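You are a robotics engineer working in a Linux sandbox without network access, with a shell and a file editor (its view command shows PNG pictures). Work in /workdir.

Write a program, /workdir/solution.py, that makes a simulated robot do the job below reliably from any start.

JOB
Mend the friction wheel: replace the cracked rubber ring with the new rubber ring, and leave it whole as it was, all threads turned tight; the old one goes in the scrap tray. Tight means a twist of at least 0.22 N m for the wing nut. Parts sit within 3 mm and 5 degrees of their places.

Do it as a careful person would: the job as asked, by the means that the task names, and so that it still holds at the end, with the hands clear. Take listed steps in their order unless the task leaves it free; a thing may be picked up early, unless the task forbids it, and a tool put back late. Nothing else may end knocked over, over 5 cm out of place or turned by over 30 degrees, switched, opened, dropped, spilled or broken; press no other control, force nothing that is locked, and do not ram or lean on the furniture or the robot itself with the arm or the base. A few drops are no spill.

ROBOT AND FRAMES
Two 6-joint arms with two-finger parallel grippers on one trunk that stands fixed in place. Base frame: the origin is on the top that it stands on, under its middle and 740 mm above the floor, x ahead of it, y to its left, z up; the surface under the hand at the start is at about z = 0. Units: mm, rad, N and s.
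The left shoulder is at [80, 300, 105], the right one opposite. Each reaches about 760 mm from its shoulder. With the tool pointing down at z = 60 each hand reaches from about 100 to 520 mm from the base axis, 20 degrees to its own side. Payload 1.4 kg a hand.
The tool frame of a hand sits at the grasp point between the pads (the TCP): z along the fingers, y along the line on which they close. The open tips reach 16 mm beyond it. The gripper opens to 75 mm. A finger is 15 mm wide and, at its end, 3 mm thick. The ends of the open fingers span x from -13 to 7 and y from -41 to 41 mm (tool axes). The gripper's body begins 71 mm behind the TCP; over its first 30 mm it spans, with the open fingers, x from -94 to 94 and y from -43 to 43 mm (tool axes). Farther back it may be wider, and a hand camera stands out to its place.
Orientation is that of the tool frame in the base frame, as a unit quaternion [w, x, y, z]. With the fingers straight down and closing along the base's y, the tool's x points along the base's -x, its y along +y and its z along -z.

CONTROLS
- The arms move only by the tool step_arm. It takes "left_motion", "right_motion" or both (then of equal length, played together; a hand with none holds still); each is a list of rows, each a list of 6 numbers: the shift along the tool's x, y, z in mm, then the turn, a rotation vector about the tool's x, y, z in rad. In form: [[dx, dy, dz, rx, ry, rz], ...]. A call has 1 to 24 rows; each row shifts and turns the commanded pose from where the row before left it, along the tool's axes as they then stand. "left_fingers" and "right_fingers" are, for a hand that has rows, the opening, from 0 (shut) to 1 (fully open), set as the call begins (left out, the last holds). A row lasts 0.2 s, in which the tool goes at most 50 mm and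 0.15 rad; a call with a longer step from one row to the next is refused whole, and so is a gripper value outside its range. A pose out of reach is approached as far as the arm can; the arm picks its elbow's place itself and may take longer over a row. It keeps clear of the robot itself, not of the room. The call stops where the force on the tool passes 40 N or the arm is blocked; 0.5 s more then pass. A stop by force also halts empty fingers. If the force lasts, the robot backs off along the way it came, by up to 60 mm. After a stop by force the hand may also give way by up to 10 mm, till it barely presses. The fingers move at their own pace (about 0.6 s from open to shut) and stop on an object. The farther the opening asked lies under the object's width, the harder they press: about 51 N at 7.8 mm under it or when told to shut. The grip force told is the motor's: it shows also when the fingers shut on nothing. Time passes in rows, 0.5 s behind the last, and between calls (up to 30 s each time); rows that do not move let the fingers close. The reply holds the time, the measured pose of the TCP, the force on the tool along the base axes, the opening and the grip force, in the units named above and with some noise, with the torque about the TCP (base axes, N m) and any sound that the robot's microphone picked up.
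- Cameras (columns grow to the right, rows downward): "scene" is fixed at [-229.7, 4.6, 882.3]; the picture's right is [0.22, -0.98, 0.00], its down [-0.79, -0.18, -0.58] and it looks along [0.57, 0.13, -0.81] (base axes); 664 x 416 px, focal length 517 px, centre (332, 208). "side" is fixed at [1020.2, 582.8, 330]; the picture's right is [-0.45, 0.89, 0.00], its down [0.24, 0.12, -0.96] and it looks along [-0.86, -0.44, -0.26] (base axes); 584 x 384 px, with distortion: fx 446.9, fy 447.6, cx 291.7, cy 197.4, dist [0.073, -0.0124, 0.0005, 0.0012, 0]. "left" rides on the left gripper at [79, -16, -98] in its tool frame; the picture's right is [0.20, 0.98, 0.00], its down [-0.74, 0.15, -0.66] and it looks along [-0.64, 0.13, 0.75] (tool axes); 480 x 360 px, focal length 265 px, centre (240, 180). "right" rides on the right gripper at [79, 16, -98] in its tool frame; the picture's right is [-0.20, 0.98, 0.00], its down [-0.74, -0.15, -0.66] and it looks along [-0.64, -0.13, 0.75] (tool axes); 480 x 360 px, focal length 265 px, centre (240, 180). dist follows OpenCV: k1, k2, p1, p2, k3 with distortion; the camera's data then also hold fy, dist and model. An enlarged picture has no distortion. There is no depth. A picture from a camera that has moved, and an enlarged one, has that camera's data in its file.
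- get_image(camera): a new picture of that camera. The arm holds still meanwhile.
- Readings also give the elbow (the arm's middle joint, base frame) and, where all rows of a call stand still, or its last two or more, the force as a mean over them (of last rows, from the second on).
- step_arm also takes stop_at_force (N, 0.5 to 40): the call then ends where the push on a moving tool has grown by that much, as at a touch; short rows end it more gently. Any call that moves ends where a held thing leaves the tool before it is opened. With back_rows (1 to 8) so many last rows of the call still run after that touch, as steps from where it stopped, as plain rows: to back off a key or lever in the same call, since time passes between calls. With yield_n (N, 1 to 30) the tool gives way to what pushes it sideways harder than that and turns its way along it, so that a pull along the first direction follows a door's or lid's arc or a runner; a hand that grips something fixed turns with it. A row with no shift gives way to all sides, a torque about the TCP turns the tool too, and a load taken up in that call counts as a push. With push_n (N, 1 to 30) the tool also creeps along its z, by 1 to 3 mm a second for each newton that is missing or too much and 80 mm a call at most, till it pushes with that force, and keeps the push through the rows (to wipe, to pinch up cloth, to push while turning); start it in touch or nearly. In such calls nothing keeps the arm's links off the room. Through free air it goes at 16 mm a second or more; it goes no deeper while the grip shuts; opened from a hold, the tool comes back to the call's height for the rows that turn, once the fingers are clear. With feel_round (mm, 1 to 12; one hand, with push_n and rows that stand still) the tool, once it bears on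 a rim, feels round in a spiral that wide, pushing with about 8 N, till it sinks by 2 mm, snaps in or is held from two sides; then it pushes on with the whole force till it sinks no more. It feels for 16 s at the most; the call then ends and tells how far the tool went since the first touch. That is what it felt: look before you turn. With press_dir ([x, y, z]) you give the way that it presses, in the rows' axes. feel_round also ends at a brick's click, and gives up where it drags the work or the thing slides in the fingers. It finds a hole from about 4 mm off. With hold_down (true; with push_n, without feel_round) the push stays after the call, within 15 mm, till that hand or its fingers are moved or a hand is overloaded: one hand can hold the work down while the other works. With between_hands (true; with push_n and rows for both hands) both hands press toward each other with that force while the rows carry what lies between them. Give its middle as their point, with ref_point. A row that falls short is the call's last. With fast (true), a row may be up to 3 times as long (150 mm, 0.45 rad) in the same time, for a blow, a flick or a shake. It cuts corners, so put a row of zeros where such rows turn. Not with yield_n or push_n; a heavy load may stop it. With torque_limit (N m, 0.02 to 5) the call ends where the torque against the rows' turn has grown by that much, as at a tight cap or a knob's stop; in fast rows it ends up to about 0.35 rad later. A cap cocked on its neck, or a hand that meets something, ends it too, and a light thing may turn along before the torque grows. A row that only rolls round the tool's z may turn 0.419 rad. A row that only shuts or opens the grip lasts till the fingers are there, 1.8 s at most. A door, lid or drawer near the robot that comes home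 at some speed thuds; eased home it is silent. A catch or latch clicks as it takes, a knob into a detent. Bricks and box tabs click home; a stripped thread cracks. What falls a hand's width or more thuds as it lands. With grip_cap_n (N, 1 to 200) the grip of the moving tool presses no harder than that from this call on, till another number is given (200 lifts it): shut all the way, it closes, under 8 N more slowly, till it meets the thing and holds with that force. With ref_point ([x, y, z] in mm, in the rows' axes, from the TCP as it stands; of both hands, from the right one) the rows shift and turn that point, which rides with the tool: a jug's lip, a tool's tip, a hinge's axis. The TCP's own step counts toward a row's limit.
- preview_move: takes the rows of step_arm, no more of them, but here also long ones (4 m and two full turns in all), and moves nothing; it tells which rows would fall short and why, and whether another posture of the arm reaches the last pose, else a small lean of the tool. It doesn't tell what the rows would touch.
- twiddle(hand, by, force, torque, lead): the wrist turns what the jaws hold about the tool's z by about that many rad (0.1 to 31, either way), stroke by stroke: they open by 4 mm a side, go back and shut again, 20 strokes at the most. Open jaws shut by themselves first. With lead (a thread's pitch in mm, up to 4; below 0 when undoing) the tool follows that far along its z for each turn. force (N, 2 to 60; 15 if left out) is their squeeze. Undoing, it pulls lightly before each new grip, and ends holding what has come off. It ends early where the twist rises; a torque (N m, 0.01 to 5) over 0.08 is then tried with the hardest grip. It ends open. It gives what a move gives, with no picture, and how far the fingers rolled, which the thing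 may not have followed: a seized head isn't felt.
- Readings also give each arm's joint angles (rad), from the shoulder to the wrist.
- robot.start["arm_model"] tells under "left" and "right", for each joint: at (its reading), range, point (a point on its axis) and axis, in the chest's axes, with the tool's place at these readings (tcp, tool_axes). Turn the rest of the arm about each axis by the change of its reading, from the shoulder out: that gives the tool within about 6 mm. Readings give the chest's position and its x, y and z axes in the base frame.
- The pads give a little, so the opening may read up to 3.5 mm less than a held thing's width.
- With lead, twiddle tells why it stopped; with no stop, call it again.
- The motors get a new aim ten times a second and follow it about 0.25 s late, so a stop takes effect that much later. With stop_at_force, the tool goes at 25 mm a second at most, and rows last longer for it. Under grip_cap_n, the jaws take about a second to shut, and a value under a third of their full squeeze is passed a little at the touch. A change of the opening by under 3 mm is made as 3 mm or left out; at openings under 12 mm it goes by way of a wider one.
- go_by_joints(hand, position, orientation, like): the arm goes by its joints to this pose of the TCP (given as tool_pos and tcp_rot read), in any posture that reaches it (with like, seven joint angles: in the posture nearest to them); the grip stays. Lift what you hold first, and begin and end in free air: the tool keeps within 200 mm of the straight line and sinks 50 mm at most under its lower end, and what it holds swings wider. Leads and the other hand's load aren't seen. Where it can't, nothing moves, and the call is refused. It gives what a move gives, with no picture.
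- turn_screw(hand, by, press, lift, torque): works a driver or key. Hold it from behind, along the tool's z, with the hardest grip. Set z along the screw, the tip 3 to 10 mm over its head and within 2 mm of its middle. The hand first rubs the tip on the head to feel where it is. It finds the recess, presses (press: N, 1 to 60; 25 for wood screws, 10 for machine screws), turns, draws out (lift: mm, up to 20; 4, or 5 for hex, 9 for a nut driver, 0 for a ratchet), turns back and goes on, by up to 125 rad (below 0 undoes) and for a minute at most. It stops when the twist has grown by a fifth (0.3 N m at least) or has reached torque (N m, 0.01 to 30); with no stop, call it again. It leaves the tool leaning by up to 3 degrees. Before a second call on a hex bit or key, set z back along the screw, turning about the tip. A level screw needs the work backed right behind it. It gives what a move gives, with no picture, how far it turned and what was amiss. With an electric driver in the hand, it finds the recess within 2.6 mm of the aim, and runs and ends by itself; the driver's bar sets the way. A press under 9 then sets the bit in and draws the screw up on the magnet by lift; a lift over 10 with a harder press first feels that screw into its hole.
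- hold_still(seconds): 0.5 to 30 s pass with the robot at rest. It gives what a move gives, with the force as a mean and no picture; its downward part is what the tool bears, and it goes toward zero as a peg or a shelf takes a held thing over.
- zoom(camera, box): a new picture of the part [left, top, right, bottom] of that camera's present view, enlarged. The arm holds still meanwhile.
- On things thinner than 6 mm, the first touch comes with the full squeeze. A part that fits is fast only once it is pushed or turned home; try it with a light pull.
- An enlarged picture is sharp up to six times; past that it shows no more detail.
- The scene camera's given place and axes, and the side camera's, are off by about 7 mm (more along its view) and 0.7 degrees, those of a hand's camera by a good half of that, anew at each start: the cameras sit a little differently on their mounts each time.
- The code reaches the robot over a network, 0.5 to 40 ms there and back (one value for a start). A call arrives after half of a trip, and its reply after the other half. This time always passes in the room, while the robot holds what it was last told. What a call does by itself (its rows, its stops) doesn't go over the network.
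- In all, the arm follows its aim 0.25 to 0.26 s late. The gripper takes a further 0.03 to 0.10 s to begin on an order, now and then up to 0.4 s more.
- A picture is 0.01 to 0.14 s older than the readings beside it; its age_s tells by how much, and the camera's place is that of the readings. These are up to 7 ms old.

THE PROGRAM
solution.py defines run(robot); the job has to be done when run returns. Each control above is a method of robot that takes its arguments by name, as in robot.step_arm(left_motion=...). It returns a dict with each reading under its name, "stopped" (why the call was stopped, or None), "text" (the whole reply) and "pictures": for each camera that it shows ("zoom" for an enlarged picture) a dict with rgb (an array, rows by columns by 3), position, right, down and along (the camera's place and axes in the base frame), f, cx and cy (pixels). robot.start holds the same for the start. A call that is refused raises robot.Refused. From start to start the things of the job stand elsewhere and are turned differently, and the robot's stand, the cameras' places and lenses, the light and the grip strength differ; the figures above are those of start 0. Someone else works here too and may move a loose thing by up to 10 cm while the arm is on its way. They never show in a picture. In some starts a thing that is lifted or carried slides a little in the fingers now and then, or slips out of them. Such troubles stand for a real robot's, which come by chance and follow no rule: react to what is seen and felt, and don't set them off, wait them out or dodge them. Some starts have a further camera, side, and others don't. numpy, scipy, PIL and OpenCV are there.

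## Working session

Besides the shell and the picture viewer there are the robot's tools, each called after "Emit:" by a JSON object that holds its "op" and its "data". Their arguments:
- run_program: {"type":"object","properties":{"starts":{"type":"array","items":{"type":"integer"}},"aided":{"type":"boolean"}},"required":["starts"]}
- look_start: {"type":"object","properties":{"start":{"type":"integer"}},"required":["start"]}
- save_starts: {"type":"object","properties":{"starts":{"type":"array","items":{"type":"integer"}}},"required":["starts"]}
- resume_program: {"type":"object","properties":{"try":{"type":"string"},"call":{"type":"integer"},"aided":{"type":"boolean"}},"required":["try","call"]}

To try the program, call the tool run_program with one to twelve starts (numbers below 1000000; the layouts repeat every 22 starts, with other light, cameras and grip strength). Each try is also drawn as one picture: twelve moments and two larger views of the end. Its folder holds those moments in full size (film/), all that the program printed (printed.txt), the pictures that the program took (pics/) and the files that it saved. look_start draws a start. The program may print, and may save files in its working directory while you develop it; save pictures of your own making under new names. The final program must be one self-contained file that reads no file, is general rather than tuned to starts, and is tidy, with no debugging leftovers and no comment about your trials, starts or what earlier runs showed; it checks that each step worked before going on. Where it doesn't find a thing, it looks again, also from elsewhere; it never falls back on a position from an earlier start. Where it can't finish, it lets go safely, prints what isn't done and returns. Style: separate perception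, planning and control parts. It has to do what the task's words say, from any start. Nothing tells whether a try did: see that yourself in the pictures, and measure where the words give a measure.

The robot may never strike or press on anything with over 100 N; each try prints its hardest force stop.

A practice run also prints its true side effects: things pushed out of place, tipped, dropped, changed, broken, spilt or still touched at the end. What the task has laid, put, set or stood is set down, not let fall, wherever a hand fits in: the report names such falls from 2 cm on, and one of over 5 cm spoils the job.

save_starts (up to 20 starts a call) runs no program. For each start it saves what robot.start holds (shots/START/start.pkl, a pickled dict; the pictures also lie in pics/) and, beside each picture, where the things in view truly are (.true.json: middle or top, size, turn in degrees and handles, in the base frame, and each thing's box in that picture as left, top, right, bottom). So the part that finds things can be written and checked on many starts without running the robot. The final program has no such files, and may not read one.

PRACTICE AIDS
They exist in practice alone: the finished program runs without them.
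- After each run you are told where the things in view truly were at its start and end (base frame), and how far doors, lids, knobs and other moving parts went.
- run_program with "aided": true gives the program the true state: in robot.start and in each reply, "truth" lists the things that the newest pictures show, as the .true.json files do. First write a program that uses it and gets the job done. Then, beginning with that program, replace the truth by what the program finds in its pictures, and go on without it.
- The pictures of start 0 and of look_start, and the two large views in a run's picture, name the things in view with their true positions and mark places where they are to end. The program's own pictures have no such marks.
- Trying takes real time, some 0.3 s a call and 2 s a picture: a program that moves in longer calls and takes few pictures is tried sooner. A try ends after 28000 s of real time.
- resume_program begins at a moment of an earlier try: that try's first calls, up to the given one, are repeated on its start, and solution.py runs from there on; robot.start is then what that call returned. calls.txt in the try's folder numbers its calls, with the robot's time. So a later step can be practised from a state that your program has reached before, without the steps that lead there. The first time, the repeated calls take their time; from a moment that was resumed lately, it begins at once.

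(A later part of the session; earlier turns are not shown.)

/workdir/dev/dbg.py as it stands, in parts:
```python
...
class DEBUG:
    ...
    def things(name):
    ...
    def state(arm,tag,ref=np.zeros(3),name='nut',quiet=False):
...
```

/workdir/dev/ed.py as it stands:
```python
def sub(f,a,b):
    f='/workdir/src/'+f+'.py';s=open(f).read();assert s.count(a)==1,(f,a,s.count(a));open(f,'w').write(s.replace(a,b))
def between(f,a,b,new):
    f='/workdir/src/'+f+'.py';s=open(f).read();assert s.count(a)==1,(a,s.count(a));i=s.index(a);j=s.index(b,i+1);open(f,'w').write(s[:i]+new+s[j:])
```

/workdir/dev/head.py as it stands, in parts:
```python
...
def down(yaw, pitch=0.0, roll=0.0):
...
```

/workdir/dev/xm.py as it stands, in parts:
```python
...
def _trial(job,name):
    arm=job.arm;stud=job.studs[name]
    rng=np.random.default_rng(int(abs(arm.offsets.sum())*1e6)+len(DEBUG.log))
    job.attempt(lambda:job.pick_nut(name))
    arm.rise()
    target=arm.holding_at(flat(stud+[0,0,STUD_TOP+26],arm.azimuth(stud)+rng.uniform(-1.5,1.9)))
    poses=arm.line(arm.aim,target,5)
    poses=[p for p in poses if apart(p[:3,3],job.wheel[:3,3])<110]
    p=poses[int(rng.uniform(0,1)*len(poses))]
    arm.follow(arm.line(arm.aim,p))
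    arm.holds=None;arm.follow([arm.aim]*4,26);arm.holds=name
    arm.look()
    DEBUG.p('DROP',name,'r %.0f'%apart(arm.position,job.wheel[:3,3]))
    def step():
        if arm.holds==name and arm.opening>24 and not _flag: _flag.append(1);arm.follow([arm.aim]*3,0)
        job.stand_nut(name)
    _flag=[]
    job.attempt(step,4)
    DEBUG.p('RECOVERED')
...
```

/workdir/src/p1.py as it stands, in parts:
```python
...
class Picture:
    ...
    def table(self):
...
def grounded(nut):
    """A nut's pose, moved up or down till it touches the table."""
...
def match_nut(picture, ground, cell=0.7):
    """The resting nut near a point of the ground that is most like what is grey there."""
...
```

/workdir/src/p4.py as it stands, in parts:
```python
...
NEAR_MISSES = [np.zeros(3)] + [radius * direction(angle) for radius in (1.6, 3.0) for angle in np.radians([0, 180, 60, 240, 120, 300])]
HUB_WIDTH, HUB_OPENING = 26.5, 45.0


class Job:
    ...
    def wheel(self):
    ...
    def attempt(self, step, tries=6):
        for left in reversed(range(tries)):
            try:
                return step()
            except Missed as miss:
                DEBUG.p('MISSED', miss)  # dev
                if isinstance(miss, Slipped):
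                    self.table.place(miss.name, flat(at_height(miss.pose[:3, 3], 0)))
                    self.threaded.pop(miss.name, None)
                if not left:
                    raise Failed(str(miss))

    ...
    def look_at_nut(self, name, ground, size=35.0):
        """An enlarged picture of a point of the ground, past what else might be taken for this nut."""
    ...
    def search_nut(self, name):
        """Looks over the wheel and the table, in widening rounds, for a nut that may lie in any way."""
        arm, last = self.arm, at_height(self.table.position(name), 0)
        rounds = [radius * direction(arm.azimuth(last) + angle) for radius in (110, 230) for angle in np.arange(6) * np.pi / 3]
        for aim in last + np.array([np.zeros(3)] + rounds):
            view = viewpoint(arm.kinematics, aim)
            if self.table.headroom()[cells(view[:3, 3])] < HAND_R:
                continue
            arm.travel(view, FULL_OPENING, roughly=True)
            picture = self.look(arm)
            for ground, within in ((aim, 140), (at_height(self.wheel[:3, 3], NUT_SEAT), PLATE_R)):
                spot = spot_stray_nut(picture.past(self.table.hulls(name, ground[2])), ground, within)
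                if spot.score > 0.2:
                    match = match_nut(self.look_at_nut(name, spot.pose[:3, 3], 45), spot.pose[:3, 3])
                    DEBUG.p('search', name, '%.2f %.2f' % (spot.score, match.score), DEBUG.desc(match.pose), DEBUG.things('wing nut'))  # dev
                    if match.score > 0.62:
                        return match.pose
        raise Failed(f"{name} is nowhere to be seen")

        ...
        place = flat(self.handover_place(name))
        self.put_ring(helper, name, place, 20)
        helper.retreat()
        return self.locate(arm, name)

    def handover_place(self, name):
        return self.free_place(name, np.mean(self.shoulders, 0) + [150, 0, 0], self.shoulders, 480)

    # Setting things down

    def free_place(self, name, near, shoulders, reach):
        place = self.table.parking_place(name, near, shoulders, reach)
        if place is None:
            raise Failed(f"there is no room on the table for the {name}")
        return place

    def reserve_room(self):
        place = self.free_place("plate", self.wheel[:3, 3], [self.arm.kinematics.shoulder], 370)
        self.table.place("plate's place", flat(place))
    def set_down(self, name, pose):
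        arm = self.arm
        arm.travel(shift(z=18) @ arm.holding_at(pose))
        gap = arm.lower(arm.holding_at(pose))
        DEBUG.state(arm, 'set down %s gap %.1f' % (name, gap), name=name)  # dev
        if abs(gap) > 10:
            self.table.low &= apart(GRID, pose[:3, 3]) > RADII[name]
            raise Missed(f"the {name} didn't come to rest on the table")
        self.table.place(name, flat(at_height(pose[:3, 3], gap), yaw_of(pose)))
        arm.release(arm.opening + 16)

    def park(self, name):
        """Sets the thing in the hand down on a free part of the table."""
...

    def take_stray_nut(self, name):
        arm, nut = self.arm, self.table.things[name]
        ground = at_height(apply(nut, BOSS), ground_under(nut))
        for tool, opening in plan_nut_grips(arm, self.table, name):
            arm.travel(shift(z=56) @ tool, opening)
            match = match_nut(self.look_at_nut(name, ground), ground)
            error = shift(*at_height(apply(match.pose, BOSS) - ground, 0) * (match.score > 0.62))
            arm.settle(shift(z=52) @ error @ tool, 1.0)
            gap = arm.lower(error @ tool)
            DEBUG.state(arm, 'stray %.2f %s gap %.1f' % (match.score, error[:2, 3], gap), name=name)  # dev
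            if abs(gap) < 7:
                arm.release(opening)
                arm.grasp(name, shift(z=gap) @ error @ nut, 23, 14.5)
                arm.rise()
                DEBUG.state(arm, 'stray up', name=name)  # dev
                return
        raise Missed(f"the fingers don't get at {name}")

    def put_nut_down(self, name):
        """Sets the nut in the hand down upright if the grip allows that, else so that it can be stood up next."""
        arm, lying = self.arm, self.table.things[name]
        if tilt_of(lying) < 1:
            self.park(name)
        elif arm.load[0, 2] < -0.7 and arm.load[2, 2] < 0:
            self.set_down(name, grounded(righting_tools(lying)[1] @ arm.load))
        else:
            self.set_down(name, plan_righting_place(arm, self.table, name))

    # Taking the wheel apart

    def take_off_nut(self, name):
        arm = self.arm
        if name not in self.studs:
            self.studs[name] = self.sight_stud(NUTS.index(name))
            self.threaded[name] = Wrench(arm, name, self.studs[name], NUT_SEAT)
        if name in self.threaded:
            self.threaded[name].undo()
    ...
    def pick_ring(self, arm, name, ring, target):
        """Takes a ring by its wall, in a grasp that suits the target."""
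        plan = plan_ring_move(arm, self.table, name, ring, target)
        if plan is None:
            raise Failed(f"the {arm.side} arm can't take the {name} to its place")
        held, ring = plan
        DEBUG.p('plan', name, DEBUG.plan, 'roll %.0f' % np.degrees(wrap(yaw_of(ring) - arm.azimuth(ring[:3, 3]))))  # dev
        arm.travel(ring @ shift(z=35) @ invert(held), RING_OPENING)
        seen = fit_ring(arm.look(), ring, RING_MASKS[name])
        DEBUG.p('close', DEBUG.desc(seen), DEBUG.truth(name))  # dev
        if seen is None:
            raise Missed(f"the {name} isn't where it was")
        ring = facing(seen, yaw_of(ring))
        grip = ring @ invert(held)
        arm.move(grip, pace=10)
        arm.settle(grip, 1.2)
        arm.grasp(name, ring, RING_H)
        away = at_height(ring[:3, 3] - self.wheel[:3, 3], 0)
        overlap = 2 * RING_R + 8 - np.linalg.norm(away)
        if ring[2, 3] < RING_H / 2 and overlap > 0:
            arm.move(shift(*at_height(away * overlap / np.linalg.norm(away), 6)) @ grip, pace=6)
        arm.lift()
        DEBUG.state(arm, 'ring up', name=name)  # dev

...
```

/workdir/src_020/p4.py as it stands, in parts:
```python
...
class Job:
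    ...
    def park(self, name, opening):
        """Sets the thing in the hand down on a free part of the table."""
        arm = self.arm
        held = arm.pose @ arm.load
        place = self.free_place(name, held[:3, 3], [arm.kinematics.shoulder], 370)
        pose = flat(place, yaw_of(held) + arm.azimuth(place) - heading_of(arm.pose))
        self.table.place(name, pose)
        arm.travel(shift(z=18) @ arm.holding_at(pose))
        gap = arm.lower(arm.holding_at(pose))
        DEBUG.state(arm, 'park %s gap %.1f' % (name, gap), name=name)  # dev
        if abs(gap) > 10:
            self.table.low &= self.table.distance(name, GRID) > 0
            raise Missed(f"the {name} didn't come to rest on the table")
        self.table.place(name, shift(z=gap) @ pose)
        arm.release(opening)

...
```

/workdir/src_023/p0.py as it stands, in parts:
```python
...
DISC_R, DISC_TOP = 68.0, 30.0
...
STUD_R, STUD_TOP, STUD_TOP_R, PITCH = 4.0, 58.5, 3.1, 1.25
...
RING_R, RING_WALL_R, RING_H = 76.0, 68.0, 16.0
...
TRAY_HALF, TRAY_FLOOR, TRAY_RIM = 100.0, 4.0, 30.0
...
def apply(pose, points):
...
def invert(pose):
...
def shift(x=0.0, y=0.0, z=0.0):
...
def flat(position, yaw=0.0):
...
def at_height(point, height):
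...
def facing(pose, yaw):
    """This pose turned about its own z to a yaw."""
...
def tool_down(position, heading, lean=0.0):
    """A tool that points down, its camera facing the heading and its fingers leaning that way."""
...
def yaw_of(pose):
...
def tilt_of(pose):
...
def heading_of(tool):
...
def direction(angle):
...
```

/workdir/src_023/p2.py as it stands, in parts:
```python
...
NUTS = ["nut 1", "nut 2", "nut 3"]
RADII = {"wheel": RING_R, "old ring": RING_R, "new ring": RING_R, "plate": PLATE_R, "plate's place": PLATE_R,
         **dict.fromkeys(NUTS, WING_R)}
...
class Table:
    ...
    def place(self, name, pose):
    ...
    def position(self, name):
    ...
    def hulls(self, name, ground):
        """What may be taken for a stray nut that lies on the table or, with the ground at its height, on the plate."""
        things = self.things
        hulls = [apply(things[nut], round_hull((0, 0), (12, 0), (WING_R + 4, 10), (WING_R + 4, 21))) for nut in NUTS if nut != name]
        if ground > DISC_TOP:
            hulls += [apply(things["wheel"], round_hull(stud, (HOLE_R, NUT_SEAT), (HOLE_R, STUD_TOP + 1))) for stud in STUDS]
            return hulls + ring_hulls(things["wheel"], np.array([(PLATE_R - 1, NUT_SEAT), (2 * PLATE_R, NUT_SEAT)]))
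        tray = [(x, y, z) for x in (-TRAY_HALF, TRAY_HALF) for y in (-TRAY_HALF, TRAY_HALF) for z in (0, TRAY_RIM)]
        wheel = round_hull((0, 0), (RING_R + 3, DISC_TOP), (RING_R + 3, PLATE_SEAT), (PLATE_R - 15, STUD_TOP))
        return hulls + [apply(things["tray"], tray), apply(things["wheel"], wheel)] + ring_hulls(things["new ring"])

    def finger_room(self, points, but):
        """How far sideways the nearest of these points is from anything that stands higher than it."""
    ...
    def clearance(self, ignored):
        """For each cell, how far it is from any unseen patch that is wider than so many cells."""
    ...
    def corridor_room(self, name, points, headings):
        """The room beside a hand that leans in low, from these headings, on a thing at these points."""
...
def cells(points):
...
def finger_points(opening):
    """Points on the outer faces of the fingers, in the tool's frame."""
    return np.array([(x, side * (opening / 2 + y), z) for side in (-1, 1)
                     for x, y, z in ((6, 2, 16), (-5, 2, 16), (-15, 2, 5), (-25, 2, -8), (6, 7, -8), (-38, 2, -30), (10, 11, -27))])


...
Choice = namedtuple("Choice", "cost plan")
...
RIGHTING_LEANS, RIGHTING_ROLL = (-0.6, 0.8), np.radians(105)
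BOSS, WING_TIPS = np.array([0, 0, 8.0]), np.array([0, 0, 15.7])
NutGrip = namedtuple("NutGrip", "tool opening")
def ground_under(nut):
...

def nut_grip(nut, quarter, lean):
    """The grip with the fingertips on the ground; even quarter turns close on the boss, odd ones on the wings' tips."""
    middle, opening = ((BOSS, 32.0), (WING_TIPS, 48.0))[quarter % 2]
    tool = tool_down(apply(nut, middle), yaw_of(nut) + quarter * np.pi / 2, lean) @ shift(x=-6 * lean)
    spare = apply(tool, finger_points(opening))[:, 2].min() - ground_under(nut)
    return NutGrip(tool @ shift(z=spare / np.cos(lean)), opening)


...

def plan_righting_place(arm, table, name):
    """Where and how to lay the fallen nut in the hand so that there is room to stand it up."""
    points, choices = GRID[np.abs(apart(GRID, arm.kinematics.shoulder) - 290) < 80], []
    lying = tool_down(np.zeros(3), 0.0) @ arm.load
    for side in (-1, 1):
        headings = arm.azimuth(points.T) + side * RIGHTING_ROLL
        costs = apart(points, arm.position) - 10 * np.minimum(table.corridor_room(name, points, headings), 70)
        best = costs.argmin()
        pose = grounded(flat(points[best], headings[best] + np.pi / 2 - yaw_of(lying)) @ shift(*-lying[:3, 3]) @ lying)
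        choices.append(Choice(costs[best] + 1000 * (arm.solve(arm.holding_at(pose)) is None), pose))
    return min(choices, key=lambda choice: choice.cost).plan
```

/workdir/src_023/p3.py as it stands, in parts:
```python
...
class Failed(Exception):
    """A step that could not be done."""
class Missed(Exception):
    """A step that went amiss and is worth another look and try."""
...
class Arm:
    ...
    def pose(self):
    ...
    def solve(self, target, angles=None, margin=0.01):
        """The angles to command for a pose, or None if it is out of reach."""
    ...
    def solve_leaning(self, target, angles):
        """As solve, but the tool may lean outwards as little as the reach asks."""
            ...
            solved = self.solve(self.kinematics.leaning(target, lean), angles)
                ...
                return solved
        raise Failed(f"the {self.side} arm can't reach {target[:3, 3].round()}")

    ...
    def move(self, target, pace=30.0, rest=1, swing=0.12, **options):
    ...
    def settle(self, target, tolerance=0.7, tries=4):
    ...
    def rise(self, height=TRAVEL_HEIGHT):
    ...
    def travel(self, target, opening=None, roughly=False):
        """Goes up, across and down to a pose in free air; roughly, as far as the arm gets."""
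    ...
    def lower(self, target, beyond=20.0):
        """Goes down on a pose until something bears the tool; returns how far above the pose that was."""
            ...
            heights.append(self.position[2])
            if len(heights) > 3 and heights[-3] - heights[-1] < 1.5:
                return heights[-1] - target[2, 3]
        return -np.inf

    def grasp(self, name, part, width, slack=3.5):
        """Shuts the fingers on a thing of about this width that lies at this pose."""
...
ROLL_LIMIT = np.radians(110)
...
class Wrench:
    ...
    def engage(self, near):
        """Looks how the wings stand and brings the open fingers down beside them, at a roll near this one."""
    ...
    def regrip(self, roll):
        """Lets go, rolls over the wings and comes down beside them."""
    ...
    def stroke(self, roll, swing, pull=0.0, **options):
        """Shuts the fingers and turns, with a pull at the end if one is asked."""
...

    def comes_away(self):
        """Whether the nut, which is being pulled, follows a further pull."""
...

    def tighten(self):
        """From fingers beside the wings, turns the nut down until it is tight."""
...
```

```bash
cd /workdir; python - <<'EOF'
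exec(open('/workdir/dev/ed.py').read())
sub('p2','''        tray = [(x, y, z) for x in (-TRAY_HALF, TRAY_HALF) for y in (-TRAY_HALF, TRAY_HALF) for z in (0, TRAY_RIM)]
''','''        tray = [(x * (TRAY_HALF + 5), y * (TRAY_HALF + 5), z) for x in (-1, 1) for y in (-1, 1) for z in (15, TRAY_RIM)]
''')
sub('p2','''(-25, 2, -8), (6, 7, -8), (-38, 2, -30), (10, 11, -27))])''','''(-25, 2, -8), (6, 7, -8),
                                     (-33, 2, -22), (8, 10, -22), (-38, 2, -30), (10, 11, -27))])''')
between('p2','def nut_grip(nut','def plan_righting_place(','''def nut_grip(nut, angle, lean, ahead=0.0):
    """The grip with the fingertips on the ground. Along the wings it closes on the boss, across them on their tips."""
    across, heading = abs(np.sin(angle)), yaw_of(nut) + angle
    middle, opening = apply(nut, BOSS + across * (WING_TIPS - BOSS)), 32 + 16 * across
    tool = tool_down(middle + ahead * direction(heading), heading, lean) @ shift(x=-6 * lean)
    spare = apply(tool, finger_points(opening))[:, 2].min() - ground_under(nut)
    return NutGrip(tool @ shift(z=spare / np.cos(lean)), opening)


def righting_grip(nut):
    return nut_grip(nut, -np.pi / 2, RIGHTING_LEANS[0])


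def righted(tool):
    """The pose in which a righting grip sets its nut down."""
    return tool_down(at_height(tool[:3, 3], 22), heading_of(tool) + np.pi, RIGHTING_LEANS[1])


def can_right(arm, table, name):
    tool = righting_grip(table.things[name]).tool
    return (all(arm.solve(shift(z=rise) @ pose) is not None for pose in (tool, righted(tool)) for rise in (-5, 80))
            and table.corridor_room(name, table.position(name), heading_of(tool)) > 35)


def plan_nut_grip(arm, table, name, failed):
    """The reachable grip on a stray nut that leaves the fingers the most room and is unlike the failed tool poses."""
    nut, choices = table.things[name], []
    fallen = tilt_of(nut) > 1
    if fallen and not failed and can_right(arm, table, name):
        return righting_grip(nut)
    for angle, lean, ahead in itertools.product(np.arange(24) * np.pi / 12, (-0.3, 0.0, 0.3, 0.55, 0.75), (-4, 0, 4)):
        grip = nut_grip(nut, angle, lean, ahead)
        room = table.finger_room(apply(grip.tool, finger_points(grip.opening)), name)
        awkward = 6 * abs(lean) + abs(ahead) + 3 * abs(np.sin(2 * angle)) + 2 * abs(abs(np.sin(angle)) - fallen)
        like_failed = sum(np.allclose(grip.tool[:3, :3], tool[:3, :3], atol=0.2) for tool in failed)
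        choices.append(Choice(awkward + 8 * like_failed - 1.5 * min(room, 8), grip))
    for _, grip in sorted(choices, key=lambda choice: choice.cost):
        if all(arm.solve(shift(z=rise) @ grip.tool, margin=0.08) is not None for rise in (-15, 56)):
            return grip
    return None


''')
sub('p3','''        raise Failed(f"the {self.side} arm can't reach''','''        raise Missed(f"the {self.side} arm can't reach''')
sub('p3','''            if len(heights) > 3 and heights[-3] - heights[-1] < 1.5:
                return heights[-1] - target[2, 3]
        return -np.inf
''','''            if len(heights) > 3 and heights[-3] - heights[-1] < 1.5:
                break
        return heights[-1] - target[2, 3]
''')
between('p3','    def comes_away(self):','    def tighten(self):','''    def comes_away(self, roll, swing):
        """Turns to a roll and pulls; returns whether the nut follows."""
        self.stroke(roll, swing, pull=16)
        if self.arm.position[2] < self.grip(roll, 5.5)[2, 3]:
            return False
        self.arm.move(self.grip(self.roll, 30))
        return self.arm.position[2] > self.grip(roll, 15)[2, 3]

    def undo(self):
        """Turns the nut until it comes away in the fingers. At the stud's end it may need no more than the pull."""
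        self.engage(-0.3)
        free = (self.height > STUD_TOP - 4 and self.comes_away(self.roll, 0.14)) or self.comes_away(ROLL_LIMIT, 0.14)
        for _ in range(30):
            if free:
                self.arm.holds, self.arm.load = self.name, invert(self.grip(0.0)) @ facing(self.nut, self.azimuth)
                return
            self.regrip(-np.pi / 2)
            free = self.comes_away(np.pi / 2, 0.38)
        raise Failed(f"{self.name} doesn't come off")

''')
sub('p4','self.table.place(miss.name, flat(at_height(miss.pose[:3, 3], 0)))','self.table.place(miss.name, miss.pose)')
sub('p4','''                if spot.score > 0.2:
''','''                if spot.score > 0.3 and self.table.clearance(7)[cells(spot.pose[:3, 3])] > 0:
''')
f='/workdir/src/p4.py';s=open(f).read().replace('match.score > 0.62','match.score > NUT_LIKENESS');open(f,'w').write(s)
sub('p4','''HUB_WIDTH, HUB_OPENING = 26.5, 45.0
''','''HUB_WIDTH, HUB_OPENING = 26.5, 45.0
NUT_LIKENESS = 0.67
''')
sub('p4','''        self.table.place(name, flat(at_height(pose[:3, 3], gap), yaw_of(pose)))
''','''        self.table.place(name, shift(z=gap) @ pose)
''')
between('p4','    def take_stray_nut(self','    # Taking the wheel apart','''    def take_stray_nut(self, name):
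        arm, nut, failed = self.arm, self.table.things[name], []
        ground = at_height(apply(nut, BOSS), ground_under(nut))
        while len(failed) < 3 and (grip := plan_nut_grip(arm, self.table, name, failed)):
            arm.travel(shift(z=56) @ grip.tool, grip.opening)
            match = match_nut(self.look_at_nut(name, ground), ground)
            error = shift(*at_height(apply(match.pose, BOSS) - ground, 0) * (match.score > NUT_LIKENESS))
            arm.settle(shift(z=52) @ error @ grip.tool, 1.0)
            gap = arm.lower(error @ grip.tool)
            DEBUG.state(arm, 'stray %.2f %s lean %.2f room %.0f gap %.1f' % (match.score, error[:2, 3], tilt_of(grip.tool) - np.pi, self.table.finger_room(apply(grip.tool, finger_points(grip.opening)), name), gap), name=name)  # dev
            if abs(gap) < 10:
                arm.move(shift(z=gap - 5) @ error @ grip.tool)
                arm.grasp(name, shift(z=gap) @ error @ nut, 23, 14.5)
                self.draw_clear(arm)
                arm.rise()
                DEBUG.state(arm, 'stray up', name=name)  # dev
                return
            failed.append(grip.tool)
        raise Missed(f"the fingers don't get at {name}")

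    def put_nut_down(self, name):
        """Sets the nut in the hand down upright if the grip allows that, else so that it can be stood up next."""
        arm, lying = self.arm, self.table.things[name]
        righting = righting_grip(lying).tool
        if tilt_of(lying) < 1:
            self.park(name)
        elif np.allclose((righting @ arm.load)[:3, :3], lying[:3, :3], atol=0.15):
            self.set_down(name, grounded(righted(righting) @ arm.load))
        else:
            self.set_down(name, plan_righting_place(arm, self.table, name))

''')
sub('p4','''        away = at_height(ring[:3, 3] - self.wheel[:3, 3], 0)
        overlap = 2 * RING_R + 8 - np.linalg.norm(away)
        if ring[2, 3] < RING_H / 2 and overlap > 0:
            arm.move(shift(*at_height(away * overlap / np.linalg.norm(away), 6)) @ grip, pace=6)
''','''        self.draw_clear(arm)
''')
sub('p4','''    # Setting things down

''','''    # Lifting and setting down

    def draw_clear(self, arm):
        """If the thing in the hand lies on the table partly under the wheel's rim, slides it out."""
        held = (arm.pose @ arm.load)[:3, 3]
        away = at_height(held - self.wheel[:3, 3], 0)
        overlap = RING_R + RADII[arm.holds] + 8 - np.linalg.norm(away)
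        if overlap > 0 and held[2] < (DISC_TOP if arm.holds in NUTS else RING_H / 2):
            arm.move(shift(*at_height(away * overlap / np.linalg.norm(away), 6)) @ arm.aim, pace=6)

''')
EOF
grep -n "clearance(7)\|lies_free" src/p*.py; python dev/b.py patch=dev/xm.py; sed -i 's/job.attempt(step,4)/job.attempt(step,5)/; s/DEBUG.p(.RECOVERED.)/DEBUG.p("RECOVERED",DEBUG.nut(arm))/' dev/xm.py; python dev/b.py patch=dev/xm.py
```

```text
src/p2.py:157:    def lies_free(self, name):
src/p2.py:194:        return np.minimum(self.room(corridor, [name, "plate's place"]), self.clearance(7)[cells(corridor)] + 15).min(0)
src/p2.py:198:        room, footing, headroom = self.room(GRID, [name]) - RADII[name], self.clearance(7) - RADII[name], self.headroom()
src/p4.py:104:        for roll in (0.0, 1.2) if self.table.lies_free(name) else ():
src/p4.py:124:                if spot.score > 0.3 and self.table.clearance(7)[cells(spot.pose[:3, 3])] > 0:
src/p4.py:241:            if self.table.lies_free(name):
src/p4.py:321:            if self.table.lies_free("plate"):
src/p4.py:327:        if not self.table.lies_free("plate"):
```

Emit:
{"op": "run_program", "data": {"starts": [0,1,2,3,4,5,7,8,11,13,20,21], "aided": true}}

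```text
start 0: the program ran to its end; ended at 505 s after 361 calls; force stops 0; side effects: none; picture: runs/028_start0/film.png
truly, at the start (base frame, mm): new rubber ring middle [258.0, -267.0, 8.0], turned 77.0 degrees; clamp plate middle [332.0, 92.0, 56.0], turned -135.0 degrees; wing nut middle [301.0, 60.0, 59.0], turned -135.0 degrees; wing nut middle [376.0, 80.0, 59.0], turned -135.0 degrees; wing nut middle [321.0, 135.0, 59.0], turned -135.0 degrees; cracked rubber ring middle [332.0, 92.0, 38.0], turned -135.0 degrees; scrap top [446.0, 331.0, 4.0], turned -147.0 degrees; scrap tray middle [446.0, 331.0, 15.0], turned -147.0 degrees; leaflet middle [606.0, -34.0, 133.0], turned -135.0 degrees
truly, at the end (base frame, mm): new rubber ring middle [139.0, 100.0, 8.0], turned 136.0 degrees; clamp plate middle [332.0, 92.0, 56.0], turned -135.0 degrees; wing nut middle [301.0, 60.0, 59.0], turned -135.0 degrees; wing nut middle [376.0, 80.0, 59.0], turned -135.0 degrees; wing nut middle [277.0, 67.0, 59.0], turned 171.0 degrees; cracked rubber ring middle [332.0, 92.0, 38.0], turned -135.0 degrees; scrap top [446.0, 331.0, 4.0], turned -147.0 degrees; scrap tray middle [446.0, 331.0, 15.0], turned -147.0 degrees
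Stopped, as nut 1 is nowhere to be seen. Not done: drop 3; drop 4; drop 5; drop 6; drop 7; drop 8; drop 9.

start 1: the program ran to its end; ended at 368 s after 241 calls; force stops 0; side effects: none; picture: runs/028_start1/film.png
truly, at the start (base frame, mm): new rubber ring middle [145.0, 78.0, 8.0], turned -43.0 degrees; clamp plate middle [332.0, 233.0, 56.0], turned -135.0 degrees; wing nut middle [301.0, 202.0, 59.0], turned -135.0 degrees; wing nut middle [376.0, 222.0, 59.0], turned -135.0 degrees; wing nut middle [321.0, 277.0, 59.0], turned -135.0 degrees; cracked rubber ring middle [332.0, 233.0, 38.0], turned -135.0 degrees; scrap top [473.0, 499.0, 4.0], turned -155.0 degrees; leaflet middle [591.0, 147.0, 133.0], turned -149.0 degrees; scrap tray middle [473.0, 499.0, 15.0], turned -155.0 degrees
truly, at the end (base frame, mm): new rubber ring middle [145.0, 78.0, 8.0], turned -43.0 degrees; clamp plate middle [332.0, 233.0, 56.0], turned -135.0 degrees; wing nut middle [301.0, 202.0, 59.0], turned -135.0 degrees; wing nut middle [376.0, 222.0, 59.0], turned -135.0 degrees; wing nut middle [289.0, 212.0, 62.0], turned 138.0 degrees; cracked rubber ring middle [332.0, 233.0, 38.0], turned -135.0 degrees; scrap top [473.0, 499.0, 4.0], turned -155.0 degrees; scrap tray middle [473.0, 499.0, 15.0], turned -155.0 degrees
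Stopped, as nut 1 is nowhere to be seen. Not done: drop 1; drop 2; drop 3; drop 4; drop 5; drop 6; drop 7; drop 8; drop 9.

start 2: the program ran to its end; ended at 867 s after 661 calls; force stops 0; side effects: none; picture: runs/028_start2/film.png
truly, at the start (base frame, mm): new rubber ring middle [147.0, -128.0, 8.0], turned -113.0 degrees; clamp plate middle [297.0, 127.0, 56.0], turned -135.0 degrees; wing nut middle [265.0, 95.0, 59.0], turned -135.0 degrees; wing nut middle [340.0, 116.0, 59.0], turned -135.0 degrees; wing nut middle [285.0, 171.0, 59.0], turned -135.0 degrees; cracked rubber ring middle [297.0, 127.0, 38.0], turned -135.0 degrees; scrap top [492.0, 270.0, 4.0], turned -167.0 degrees; scrap tray middle [492.0, 270.0, 15.0], turned -167.0 degrees; leaflet middle [551.0, -69.0, 133.0], turned -135.0 degrees
truly, at the end (base frame, mm): new rubber ring middle [147.0, -128.0, 8.0], turned -113.0 degrees; clamp plate middle [297.0, 127.0, 56.0], turned -135.0 degrees; wing nut middle [265.0, 95.0, 59.0], turned -135.0 degrees; wing nut middle [340.0, 116.0, 59.0], turned -135.0 degrees; wing nut middle [264.0, 195.0, 10.0], turned 58.0 degrees; cracked rubber ring middle [297.0, 127.0, 38.0], turned -135.0 degrees; scrap top [492.0, 270.0, 4.0], turned -167.0 degrees; leaflet middle [551.0, -69.0, 133.0], turned -135.0 degrees; scrap tray middle [492.0, 270.0, 15.0], turned -167.0 degrees
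Stopped, as the arm was held up: out of reach. Not done: drop 7; drop 8; drop 9.
The hands are not clear, as the arm was held up: out of reach.

start 3: the program ran to its end; ended at 1177 s after 929 calls; force stops 0; side effects: none; picture: runs/028_start3/film.png
truly, at the start (base frame, mm): new rubber ring middle [203.0, -145.0, 8.0], turned 104.0 degrees; clamp plate middle [368.0, 198.0, 56.0], turned -135.0 degrees; wing nut middle [336.0, 166.0, 59.0], turned -135.0 degrees; wing nut middle [411.0, 186.0, 59.0], turned -135.0 degrees; wing nut middle [356.0, 241.0, 59.0], turned -135.0 degrees; cracked rubber ring middle [368.0, 198.0, 38.0], turned -135.0 degrees; scrap top [589.0, 397.0, 4.0], turned -145.0 degrees; scrap tray middle [589.0, 397.0, 15.0], turned -145.0 degrees; leaflet middle [617.0, 36.0, 133.0], turned -133.0 degrees
truly, at the end (base frame, mm): new rubber ring middle [208.0, 7.0, 8.0], turned 120.0 degrees; clamp plate middle [368.0, 198.0, 56.0], turned -135.0 degrees; wing nut middle [336.0, 166.0, 59.0], turned -135.0 degrees; wing nut middle [411.0, 186.0, 59.0], turned -135.0 degrees; wing nut middle [404.0, 327.0, 10.0], turned -172.0 degrees; cracked rubber ring middle [368.0, 198.0, 38.0], turned -135.0 degrees; scrap top [589.0, 397.0, 4.0], turned -145.0 degrees; scrap tray middle [589.0, 397.0, 15.0], turned -145.0 degrees

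start 4: the program ran to its end; ended at 1865 s after 1452 calls; force stops 1, the hardest at 40 N; side effects: none; picture: runs/028_start4/film.png
truly, at the start (base frame, mm): new rubber ring middle [200.0, 57.0, 8.0], turned -154.0 degrees; clamp plate middle [438.0, 198.0, 56.0], turned -135.0 degrees; wing nut middle [407.0, 166.0, 59.0], turned -135.0 degrees; wing nut middle [482.0, 186.0, 59.0], turned -135.0 degrees; wing nut middle [427.0, 241.0, 59.0], turned -135.0 degrees; cracked rubber ring middle [438.0, 198.0, 38.0], turned -135.0 degrees; scrap top [661.0, 441.0, 4.0], turned -151.0 degrees; scrap tray middle [661.0, 441.0, 15.0], turned -151.0 degrees; leaflet middle [612.0, -21.0, 133.0], turned -144.0 degrees
truly, at the end (base frame, mm): new rubber ring middle [200.0, 57.0, 8.0], turned -154.0 degrees; clamp plate middle [438.0, 198.0, 56.0], turned -135.0 degrees; wing nut middle [407.0, 166.0, 59.0], turned -135.0 degrees; wing nut middle [482.0, 186.0, 59.0], turned -135.0 degrees; wing nut middle [422.0, 344.0, 10.0], turned -157.0 degrees; cracked rubber ring middle [438.0, 198.0, 38.0], turned -135.0 degrees; scrap top [661.0, 441.0, 4.0], turned -151.0 degrees
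Stopped, as nut 1 doesn't come to stand. Not done: drop 7; drop 8; drop 9.

start 5: the program ran to its end; ended at 1799 s after 1429 calls; force stops 0; side effects: none; picture: runs/028_start5/film.png
truly, at the start (base frame, mm): new rubber ring middle [198.0, 40.0, 8.0], turned -148.0 degrees; clamp plate middle [403.0, 233.0, 56.0], turned -135.0 degrees; wing nut middle [371.0, 202.0, 59.0], turned -135.0 degrees; wing nut middle [447.0, 222.0, 59.0], turned -135.0 degrees; wing nut middle [391.0, 277.0, 59.0], turned -135.0 degrees; cracked rubber ring middle [403.0, 233.0, 38.0], turned -135.0 degrees; scrap tray middle [561.0, 480.0, 15.0], turned -151.0 degrees; leaflet middle [694.0, 121.0, 133.0], turned -126.0 degrees
truly, at the end (base frame, mm): new rubber ring middle [198.0, 40.0, 8.0], turned -148.0 degrees; clamp plate middle [403.0, 233.0, 56.0], turned -135.0 degrees; wing nut middle [371.0, 202.0, 59.0], turned -135.0 degrees; wing nut middle [447.0, 222.0, 59.0], turned -135.0 degrees; wing nut middle [275.0, 303.0, 10.0], turned 19.0 degrees; cracked rubber ring middle [403.0, 233.0, 38.0], turned -135.0 degrees; scrap top [561.0, 480.0, 4.0], turned -151.0 degrees; scrap tray middle [561.0, 480.0, 15.0], turned -151.0 degrees
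Stopped, as nut 1 doesn't come to stand. Not done: drop 5; drop 6; drop 7; drop 8; drop 9.

start 7: the program ran to its end; ended at 489 s after 378 calls; force stops 0; side effects: none; picture: runs/028_start7/film.png
truly, at the start (base frame, mm): new rubber ring middle [205.0, -6.0, 8.0], turned -135.0 degrees; clamp plate middle [403.0, 163.0, 56.0], turned -135.0 degrees; wing nut middle [371.0, 131.0, 59.0], turned -135.0 degrees; wing nut middle [447.0, 151.0, 59.0], turned -135.0 degrees; wing nut middle [391.0, 206.0, 59.0], turned -135.0 degrees; cracked rubber ring middle [403.0, 163.0, 38.0], turned -135.0 degrees; scrap top [531.0, 432.0, 4.0], turned -110.0 degrees; scrap tray middle [531.0, 432.0, 15.0], turned -110.0 degrees; leaflet middle [625.0, -74.0, 133.0], turned -133.0 degrees
truly, at the end (base frame, mm): new rubber ring middle [205.0, -6.0, 8.0], turned -135.0 degrees; clamp plate middle [403.0, 163.0, 56.0], turned -135.0 degrees; wing nut middle [371.0, 131.0, 59.0], turned -135.0 degrees; wing nut middle [447.0, 151.0, 59.0], turned -135.0 degrees; wing nut middle [393.0, 224.0, 59.0], turned 31.0 degrees; cracked rubber ring middle [403.0, 163.0, 38.0], turned -135.0 degrees; scrap top [531.0, 432.0, 4.0], turned -110.0 degrees; scrap tray middle [531.0, 432.0, 15.0], turned -110.0 degrees
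Stopped, as the fingers didn't meet the nut 1. Not done: drop 2; drop 3; drop 4; drop 5; drop 6; drop 7; drop 8; drop 9.

start 8: the program ran to its end; ended at 1194 s after 915 calls; force stops 0; side effects: none; picture: runs/028_start8/film.png
truly, at the start (base frame, mm): new rubber ring middle [261.0, 30.0, 8.0], turned -8.0 degrees; clamp plate middle [438.0, 198.0, 56.0], turned -135.0 degrees; wing nut middle [407.0, 166.0, 59.0], turned -135.0 degrees; wing nut middle [482.0, 186.0, 59.0], turned -135.0 degrees; wing nut middle [427.0, 241.0, 59.0], turned -135.0 degrees; cracked rubber ring middle [438.0, 198.0, 38.0], turned -135.0 degrees; scrap top [653.0, 319.0, 4.0], turned -118.0 degrees; scrap tray middle [653.0, 319.0, 15.0], turned -118.0 degrees; leaflet middle [606.0, -94.0, 133.0], turned -135.0 degrees
truly, at the end (base frame, mm): new rubber ring middle [261.0, 30.0, 8.0], turned -8.0 degrees; clamp plate middle [438.0, 198.0, 56.0], turned -135.0 degrees; wing nut middle [407.0, 166.0, 59.0], turned -135.0 degrees; wing nut middle [482.0, 186.0, 59.0], turned -135.0 degrees; wing nut middle [378.0, 246.0, 10.0], turned -119.0 degrees; cracked rubber ring middle [438.0, 198.0, 38.0], turned -135.0 degrees; scrap top [653.0, 319.0, 4.0], turned -118.0 degrees; leaflet middle [606.0, -94.0, 133.0], turned -135.0 degrees
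Stopped, as nut 1 is nowhere to be seen. Not done: drop 4; drop 5; drop 6; drop 7; drop 8; drop 9.

start 11: the program ran to its end; ended at 611 s after 470 calls; force stops 0; side effects: none; picture: runs/028_start11/film.png
truly, at the start (base frame, mm): new rubber ring middle [301.0, 294.0, 8.0], turned 139.0 degrees; clamp plate middle [332.0, 163.0, 56.0], turned -135.0 degrees; wing nut middle [301.0, 131.0, 59.0], turned -135.0 degrees; wing nut middle [376.0, 151.0, 59.0], turned -135.0 degrees; wing nut middle [321.0, 206.0, 59.0], turned -135.0 degrees; cracked rubber ring middle [332.0, 163.0, 38.0], turned -135.0 degrees; scrap top [572.0, 349.0, 4.0], turned -148.0 degrees; scrap tray middle [572.0, 349.0, 15.0], turned -148.0 degrees; leaflet middle [577.0, -24.0, 133.0], turned -141.0 degrees
truly, at the end (base frame, mm): new rubber ring middle [300.0, 294.0, 8.0], turned 138.0 degrees; clamp plate middle [332.0, 163.0, 56.0], turned -135.0 degrees; wing nut middle [301.0, 131.0, 59.0], turned -135.0 degrees; wing nut middle [376.0, 151.0, 59.0], turned -135.0 degrees; wing nut middle [354.0, 226.0, 10.0], turned 130.0 degrees; cracked rubber ring middle [332.0, 163.0, 38.0], turned -135.0 degrees; scrap top [572.0, 349.0, 4.0], turned -148.0 degrees; scrap tray middle [572.0, 349.0, 15.0], turned -148.0 degrees
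Stopped, as nut 1 is nowhere to be seen. Not done: drop 3; drop 4; drop 5; drop 6; drop 7; drop 8; drop 9.

start 13: the program ran to its end; ended at 691 s after 519 calls; force stops 5, the hardest at 44 N; side effects: none; picture: runs/028_start13/film.png
truly, at the start (base frame, mm): new rubber ring middle [256.0, 250.0, 8.0], turned 76.0 degrees; clamp plate middle [368.0, 127.0, 56.0], turned -135.0 degrees; wing nut middle [336.0, 95.0, 59.0], turned -135.0 degrees; wing nut middle [411.0, 116.0, 59.0], turned -135.0 degrees; wing nut middle [356.0, 171.0, 59.0], turned -135.0 degrees; cracked rubber ring middle [368.0, 127.0, 38.0], turned -135.0 degrees; scrap top [514.0, 309.0, 4.0], turned -135.0 degrees; scrap tray middle [514.0, 309.0, 15.0], turned -135.0 degrees; leaflet middle [618.0, -14.0, 133.0], turned -116.0 degrees
truly, at the end (base frame, mm): new rubber ring middle [254.0, 251.0, 8.0], turned 76.0 degrees; clamp plate middle [368.0, 127.0, 56.0], turned -135.0 degrees; wing nut middle [336.0, 95.0, 59.0], turned -135.0 degrees; wing nut middle [411.0, 116.0, 59.0], turned -135.0 degrees; wing nut middle [341.0, 359.0, 7.0], turned -34.0 degrees; cracked rubber ring middle [368.0, 127.0, 38.0], turned -135.0 degrees; scrap top [403.0, 481.0, 4.0], turned -106.0 degrees; scrap tray middle [403.0, 481.0, 15.0], turned -106.0 degrees
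Stopped, as the nut 1 didn't come to rest on the table. Not done: drop 4; drop 5; drop 6; drop 7; drop 8; drop 9.

start 20: the program ran to its end; ended at 636 s after 418 calls; force stops 0; side effects: none; picture: runs/028_start20/film.png
truly, at the start (base frame, mm): new rubber ring middle [252.0, -234.0, 8.0], turned 130.0 degrees; clamp plate middle [368.0, 127.0, 56.0], turned -135.0 degrees; wing nut middle [336.0, 95.0, 59.0], turned -135.0 degrees; wing nut middle [411.0, 116.0, 59.0], turned -135.0 degrees; wing nut middle [356.0, 171.0, 59.0], turned -135.0 degrees; cracked rubber ring middle [368.0, 127.0, 38.0], turned -135.0 degrees; scrap top [518.0, 392.0, 4.0], turned -162.0 degrees; scrap tray middle [518.0, 392.0, 15.0], turned -162.0 degrees; leaflet middle [599.0, -9.0, 133.0], turned -117.0 degrees
truly, at the end (base frame, mm): new rubber ring middle [213.0, -7.0, 8.0], turned 170.0 degrees; clamp plate middle [368.0, 127.0, 56.0], turned -135.0 degrees; wing nut middle [336.0, 95.0, 59.0], turned -135.0 degrees; wing nut middle [411.0, 116.0, 59.0], turned -135.0 degrees; wing nut middle [348.0, 198.0, 7.0], turned -152.0 degrees; cracked rubber ring middle [368.0, 127.0, 38.0], turned -135.0 degrees; scrap top [518.0, 392.0, 4.0], turned -162.0 degrees; scrap tray middle [518.0, 392.0, 15.0], turned -162.0 degrees
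Stopped, as the fingers don't get at nut 1. Not done: drop 3; drop 4; drop 5; drop 6; drop 7; drop 8; drop 9.

start 21: the program ran to its end; ended at 948 s after 774 calls; force stops 0; side effects: none; picture: runs/028_start21/film.png
truly, at the start (base frame, mm): new rubber ring middle [558.0, -378.0, 8.0], turned 67.0 degrees; clamp plate middle [368.0, -127.0, 56.0], turned -45.0 degrees; wing nut middle [400.0, -159.0, 59.0], turned -45.0 degrees; wing nut middle [379.0, -84.0, 59.0], turned -45.0 degrees; wing nut middle [324.0, -139.0, 59.0], turned -45.0 degrees; cracked rubber ring middle [368.0, -127.0, 38.0], turned -45.0 degrees; scrap top [260.0, 81.0, 4.0], turned -35.0 degrees; scrap tray middle [260.0, 81.0, 15.0], turned -35.0 degrees; leaflet middle [625.0, 66.0, 133.0], turned -49.0 degrees
truly, at the end (base frame, mm): new rubber ring middle [558.0, -378.0, 8.0], turned 67.0 degrees; clamp plate middle [368.0, -127.0, 56.0], turned -45.0 degrees; wing nut middle [400.0, -159.0, 59.0], turned -45.0 degrees; wing nut middle [236.0, -105.0, 10.0], turned -132.0 degrees; wing nut middle [324.0, -139.0, 59.0], turned -45.0 degrees; cracked rubber ring middle [368.0, -127.0, 38.0], turned -45.0 degrees; scrap top [259.0, 81.0, 4.0], turned -36.0 degrees; scrap tray middle [259.0, 81.0, 15.0], turned -36.0 degrees
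```

```bash
cd /workdir; cat > dev/sm.sh <<'EOF'
for d in runs/$1_start*; do echo "== $d: drops $(grep -c DROP $d/out.txt) recovered $(grep -c RECOVERED $d/out.txt) grips $(grep -c 'stray up' $d/out.txt) slips $(( $(grep -c SLIP $d/out.txt) - $(grep -c DROP $d/out.txt) ))"; grep -E "MISSED|FAILED|CRASH" $d/out.txt | grep -v "slipped out"| sed -E 's/\[[0-9]+ [0-9]+s\] *//g' | sort | uniq -c | cut -c1-100; done
EOF
cat > dev/last.sh <<'EOF'
F='s/\(\[[0-9]+, -?[0-9]+, 59\], -(135|45).0, 0\),? ?//g'
n=$(grep -n DROP runs/$1/out.txt | tail -${3:-1} | head -1 | cut -d: -f1); sed -n "$n,$((n+$2))p" runs/$1/out.txt | grep -v "stops so far: ., the hardest at 4. N'\]" | sed -E "$F"| cut -c1-175
EOF
sh dev/sm.sh 028; echo; bash dev/last.sh 028_start13 34;  bash dev/last.sh 028_start5 40
```

```text
== runs/028_start0: drops 4 recovered 3 grips 3 slips 0
      1 FAILED nut 1 is nowhere to be seen
      2 MISSED the fingers didn't meet the nut 1
== runs/028_start1: drops 1 recovered 1 grips 2 slips 1
      1 FAILED nut 1 is nowhere to be seen
      1 MISSED nut 1 isn't where it was
== runs/028_start11: drops 4 recovered 3 grips 4 slips 0
      1 FAILED nut 1 is nowhere to be seen
      3 MISSED the fingers didn't meet the nut 1
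== runs/028_start13: drops 5 recovered 4 grips 5 slips 0
      1 FAILED the nut 1 didn't come to rest on the table
      5 MISSED the fingers didn't meet the nut 1
      4 MISSED the nut 1 didn't come to rest on the table
== runs/028_start2: drops 8 recovered 7 grips 8 slips 0
      1 FAILED the arm was held up: out of reach
     10 MISSED the arm was held up: out of reach
      1 MISSED the fingers lost nut 1
== runs/028_start20: drops 4 recovered 3 grips 2 slips 0
      1 FAILED the fingers don't get at nut 1
      4 MISSED the fingers don't get at nut 1
== runs/028_start21: drops 10 recovered 10 grips 10 slips 1
      1 MISSED the fingers don't get at nut 1
== runs/028_start3: drops 10 recovered 10 grips 16 slips 0
== runs/028_start4: drops 8 recovered 7 grips 27 slips 3
      1 FAILED nut 1 doesn't come to stand
      4 MISSED nut 1 doesn't come to stand
== runs/028_start5: drops 6 recovered 5 grips 31 slips 0
      1 FAILED nut 1 doesn't come to stand
      4 MISSED nut 1 doesn't come to stand
== runs/028_start7: drops 3 recovered 2 grips 2 slips 0
      1 FAILED the fingers didn't meet the nut 1
      4 MISSED the fingers didn't meet the nut 1
== runs/028_start8: drops 5 recovered 4 grips 16 slips 1
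      1 FAILED nut 1 is nowhere to be seen
      1 MISSED nut 1 doesn't come to stand
      1 MISSED the fingers didn't meet the nut 1
      1 MISSED the fingers don't get at nut 1

[376 519s] DROP nut 1 r 60
[377 520s] SLIP nut 1 [352.5 172.6  82.7] yaw -89 tilt 0.6 
[377 520s] MISSED the nut 1 slipped out of the fingers
[380 524s] wings 147.0 None 
[382 525s] wings 156.0 None 
[386 527s] search nut 1 0.68 0.80 [330.2 213.9  20. ] yaw 125 tilt 180.0 [([341, 227, 9], -77.0, 138)]
[406 552s] stray 0.71 [ 0.  -3.5] lean 0.00 room 3 gap 12.4  o 46.0 F [-0.7  1.7 11.7] T -0.04 p [332.2 209.8  28.4] h 83 ([342, 227, 6], -77.0, 119)
[458 590s] DROP nut 1 r 72
[459 591s] SLIP nut 1 [343.4 272.5  82.2] yaw -16 tilt 0.5 
[459 591s] MISSED the nut 1 slipped out of the fingers
[462 592s] search nut 1 0.74 0.84 [295.8 289.1  20. ] yaw 165 tilt 180.0 [([297, 288, 10], -14.0, 180)]
[482 617s] stray 0.78 [2.1 0.7] lean 0.00 room 15 gap -0.6  o 47.9 F [ 0.3 -0.7  9.6] T 0.03 p [298.4 289.5  15.4] h -102 ([297, 288, 10], -14.0, 180)
[485 621s] stray up  o 34.6 F [-1.3  0.7 -1.6] T 0.0 p [296.9 289.3  97. ] h -103 ([296, 288, 92], -14.0, 180)
[494 630s] set down nut 1 gap -0.7  o 34.6 F [-0.8  0.1  9.7] T 0.05 p [274.1 304.2  15.2] h -75 ([273, 302, 11], 18.0, 179)
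[499 636s] search nut 1 0.71 0.85 [270.7 302.9  20. ] yaw 15 tilt 180.0 [([273, 302, 10], 17.0, 180)]
[523 664s] stray 0.77 [ 4.2 -1.4] lean 0.00 room 45 gap -1.5  o 47.9 F [-1.1  0.  10. ] T -0.01 p [275.1 301.8  14.5] h 105 ([273, 302, 10], 17.0, 180)
[526 668s] stray up  o 34.6 F [-0.1  0.1 -2. ] T -0.02 p [278.6 301.1  99.3] h 105 ([278, 303, 95], 17.0, 180)
[536 682s] set down nut 1 gap -1.0  o 34.6 F [ 0.9 -1.3  9.6] T 0.0 p [276.1 305.7  15.3] h -75 ([275, 304, 10], -162.0, 179)
[541 688s] search nut 1 0.74 0.85 [272.  304.3  20. ] yaw 20 tilt 180.0 [([275, 304, 10], -162.0, 179)]
[562 713s] stray 0.77 [ 4.2 -2.1] lean 0.00 room 47 gap -1.4  o 47.5 F [0.1 1.  8.2] T -0.07 p [277.1 302.4  14.6] h 109 ([275, 304, 10], -162.0, 179)
[565 718s] stray up  o 34.9 F [-0.3  0.3 -1. ] T -0.01 p [278.5 302.1  97.4] h 109 ([278, 304, 93], -160.0, 179)
[575 731s] set down nut 1 gap -0.9  o 34.9 F [-1.3 -0.3  8.5] T -0.02 p [275.  305.2  15.1] h -75 ([274, 303, 11], 16.0, 180)
[580 737s] search nut 1 0.73 0.85 [271.3 304.3  20. ] yaw 15 tilt 180.0 [([274, 303, 10], 16.0, 180)]
[600 762s] stray 0.77 [ 4.2 -1.4] lean 0.00 room 45 gap -1.5  o 47.5 F [-2.4  1.3  9.3] T 0.05 p [275.3 302.7  14.5] h 104 ([274, 303, 10], 16.0, 180)
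[603 766s] stray up  o 34.6 F [-0.3  1.1 -1. ] T -0.02 p [275.7 301.7  96.8] h 105 ([275, 303, 92], 16.0, 180)
[613 780s] set down nut 1 gap -0.9  o 34.6 F [-0.1 -0.8  9.7] T -0.01 p [275.  305.6  15.1] h -75 ([274, 303, 10], -163.0, 179)
[618 786s] search nut 1 0.73 0.85 [270.6 304.3  20. ] yaw 15 tilt 180.0 [([274, 303, 10], -163.0, 180)]
[639 812s] stray 0.76 [ 4.2 -1.4] lean 0.00 room 46 gap -1.4  o 47.5 F [-0.9  2.6 11.2] T -0.07 p [275.2 302.9  14.6] h 104 ([274, 303, 10], -163.0, 180)
[642 816s] stray up  o 34.6 F [ 0.3  0.5 -0.3] T -0.01 p [276.  301.5  97.5] h 105 ([277, 302, 93], -163.0, 180)
[652 830s] set down nut 1 gap -1.0  o 34.6 F [ 0.1 -0.4  8.6] T -0.01 p [277.  305.7  15.2] h -75 ([276, 305, 10], 18.0, 179)
[657 836s] search nut 1 0.76 0.85 [272.6 305.6  20. ] yaw 20 tilt 180.0 [([276, 305, 10], 18.0, 180)]
[677 861s] stray 0.78 [ 4.9 -0.7] lean 0.00 room 47 gap -1.3  o 47.5 F [0.5 0.3 7.6] T -0.04 p [277.9 305.2  14.7] h 109 ([276, 305, 10], 18.0, 180)
[680 865s] stray up  o 34.6 F [ 0.3  0.5 -0.5] T -0.01 p [277.1 303.5  97.2] h 109 ([277, 305, 93], 19.0, 180)
[680 865s] MISSED nut 1 doesn't come to stand
[690 879s] set down nut 1 gap -0.6  o 34.6 F [-0.3 -0.9  9.5] T 0.01 p [275.8 306.5  15.2] h -75 ([275, 305, 10], -165.0, 179)
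[695 885s] search nut 1 0.72 0.86 [272.6 304.9  20. ] yaw 15 tilt 180.0 [([275, 305, 10], -165.0, 180)]
[715 910s] stray 0.77 [ 3.5 -2.1] lean 0.00 room 45 gap -1.1  o 47.5 F [-0.6  0.7  7.9] T -0.03 p [276.1 303.4  14.9] h 104 ([275, 305, 10], -165.0, 180)
[718 914s] stray up  o 34.9 F [ 0.7  0.3 -0.9] T 0.02 p [276.7 303.7  97.7] h 104 ([276, 305, 93], -166.0, 179)
[728 928s] set down nut 1 gap -0.6  o 34.9 F [-0.5  0.2  9.9] T 0.01 p [275.3 304.5  15.2] h -75 ([274, 302, 10], 16.0, 179)
[733 934s] search nut 1 0.75 0.86 [272.  302.9  20. ] yaw 15 tilt 180.0 [([274, 302, 10], 16.0, 179)]
[753 959s] stray 0.77 [ 3.5 -1.4] lean 0.00 room 44 gap -1.6  o 47.5 F [-0.7  0.4 10.2] T 0.04 p [276.5 301.5  14.4] h 105 ([274, 302, 10], 16.0, 179)
[756 964s] stray up  o 34.6 F [ 0.   0.3 -1.4] T -0.03 p [275.9 300.4  96. ] h 105 ([275, 302, 91], 15.0, 180)
[766 977s] set down nut 1 gap -1.0  o 34.6 F [ 0.7 -0.7  9.8] T 0.01 p [274.7 305.6  15. ] h -75 ([274, 304, 10], -163.0, 179)
[771 983s] search nut 1 0.75 0.86 [270.6 304.9  20. ] yaw 15 tilt 180.0 [([274, 304, 10], -163.0, 180)]
[795 1011s] stray 0.77 [ 4.2 -2.1] lean 0.00 room 46 gap -1.2  o 47.9 F [-0.7 -0.6  8.8] T 0.0 p [275.  303.1  14.8] h 104 ([274, 304, 10], -163.0, 180)
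[798 1015s] stray up  o 34.6 F [0.2 0.2 0. ] T -0.04 p [275.1 302.3  99. ] h 104 ([275, 304, 95], -163.0, 179)
[808 1029s] set down nut 1 gap -0.8  o 34.6 F [-1.6  0.6  7.8] T 0.01 p [275.9 304.8  15.3] h -75 ([275, 303, 10], 18.0, 179)
[813 1035s] search nut 1 0.76 0.86 [272.  303.6  20. ] yaw 15 tilt 180.0 [([275, 303, 10], 17.0, 180)]
```

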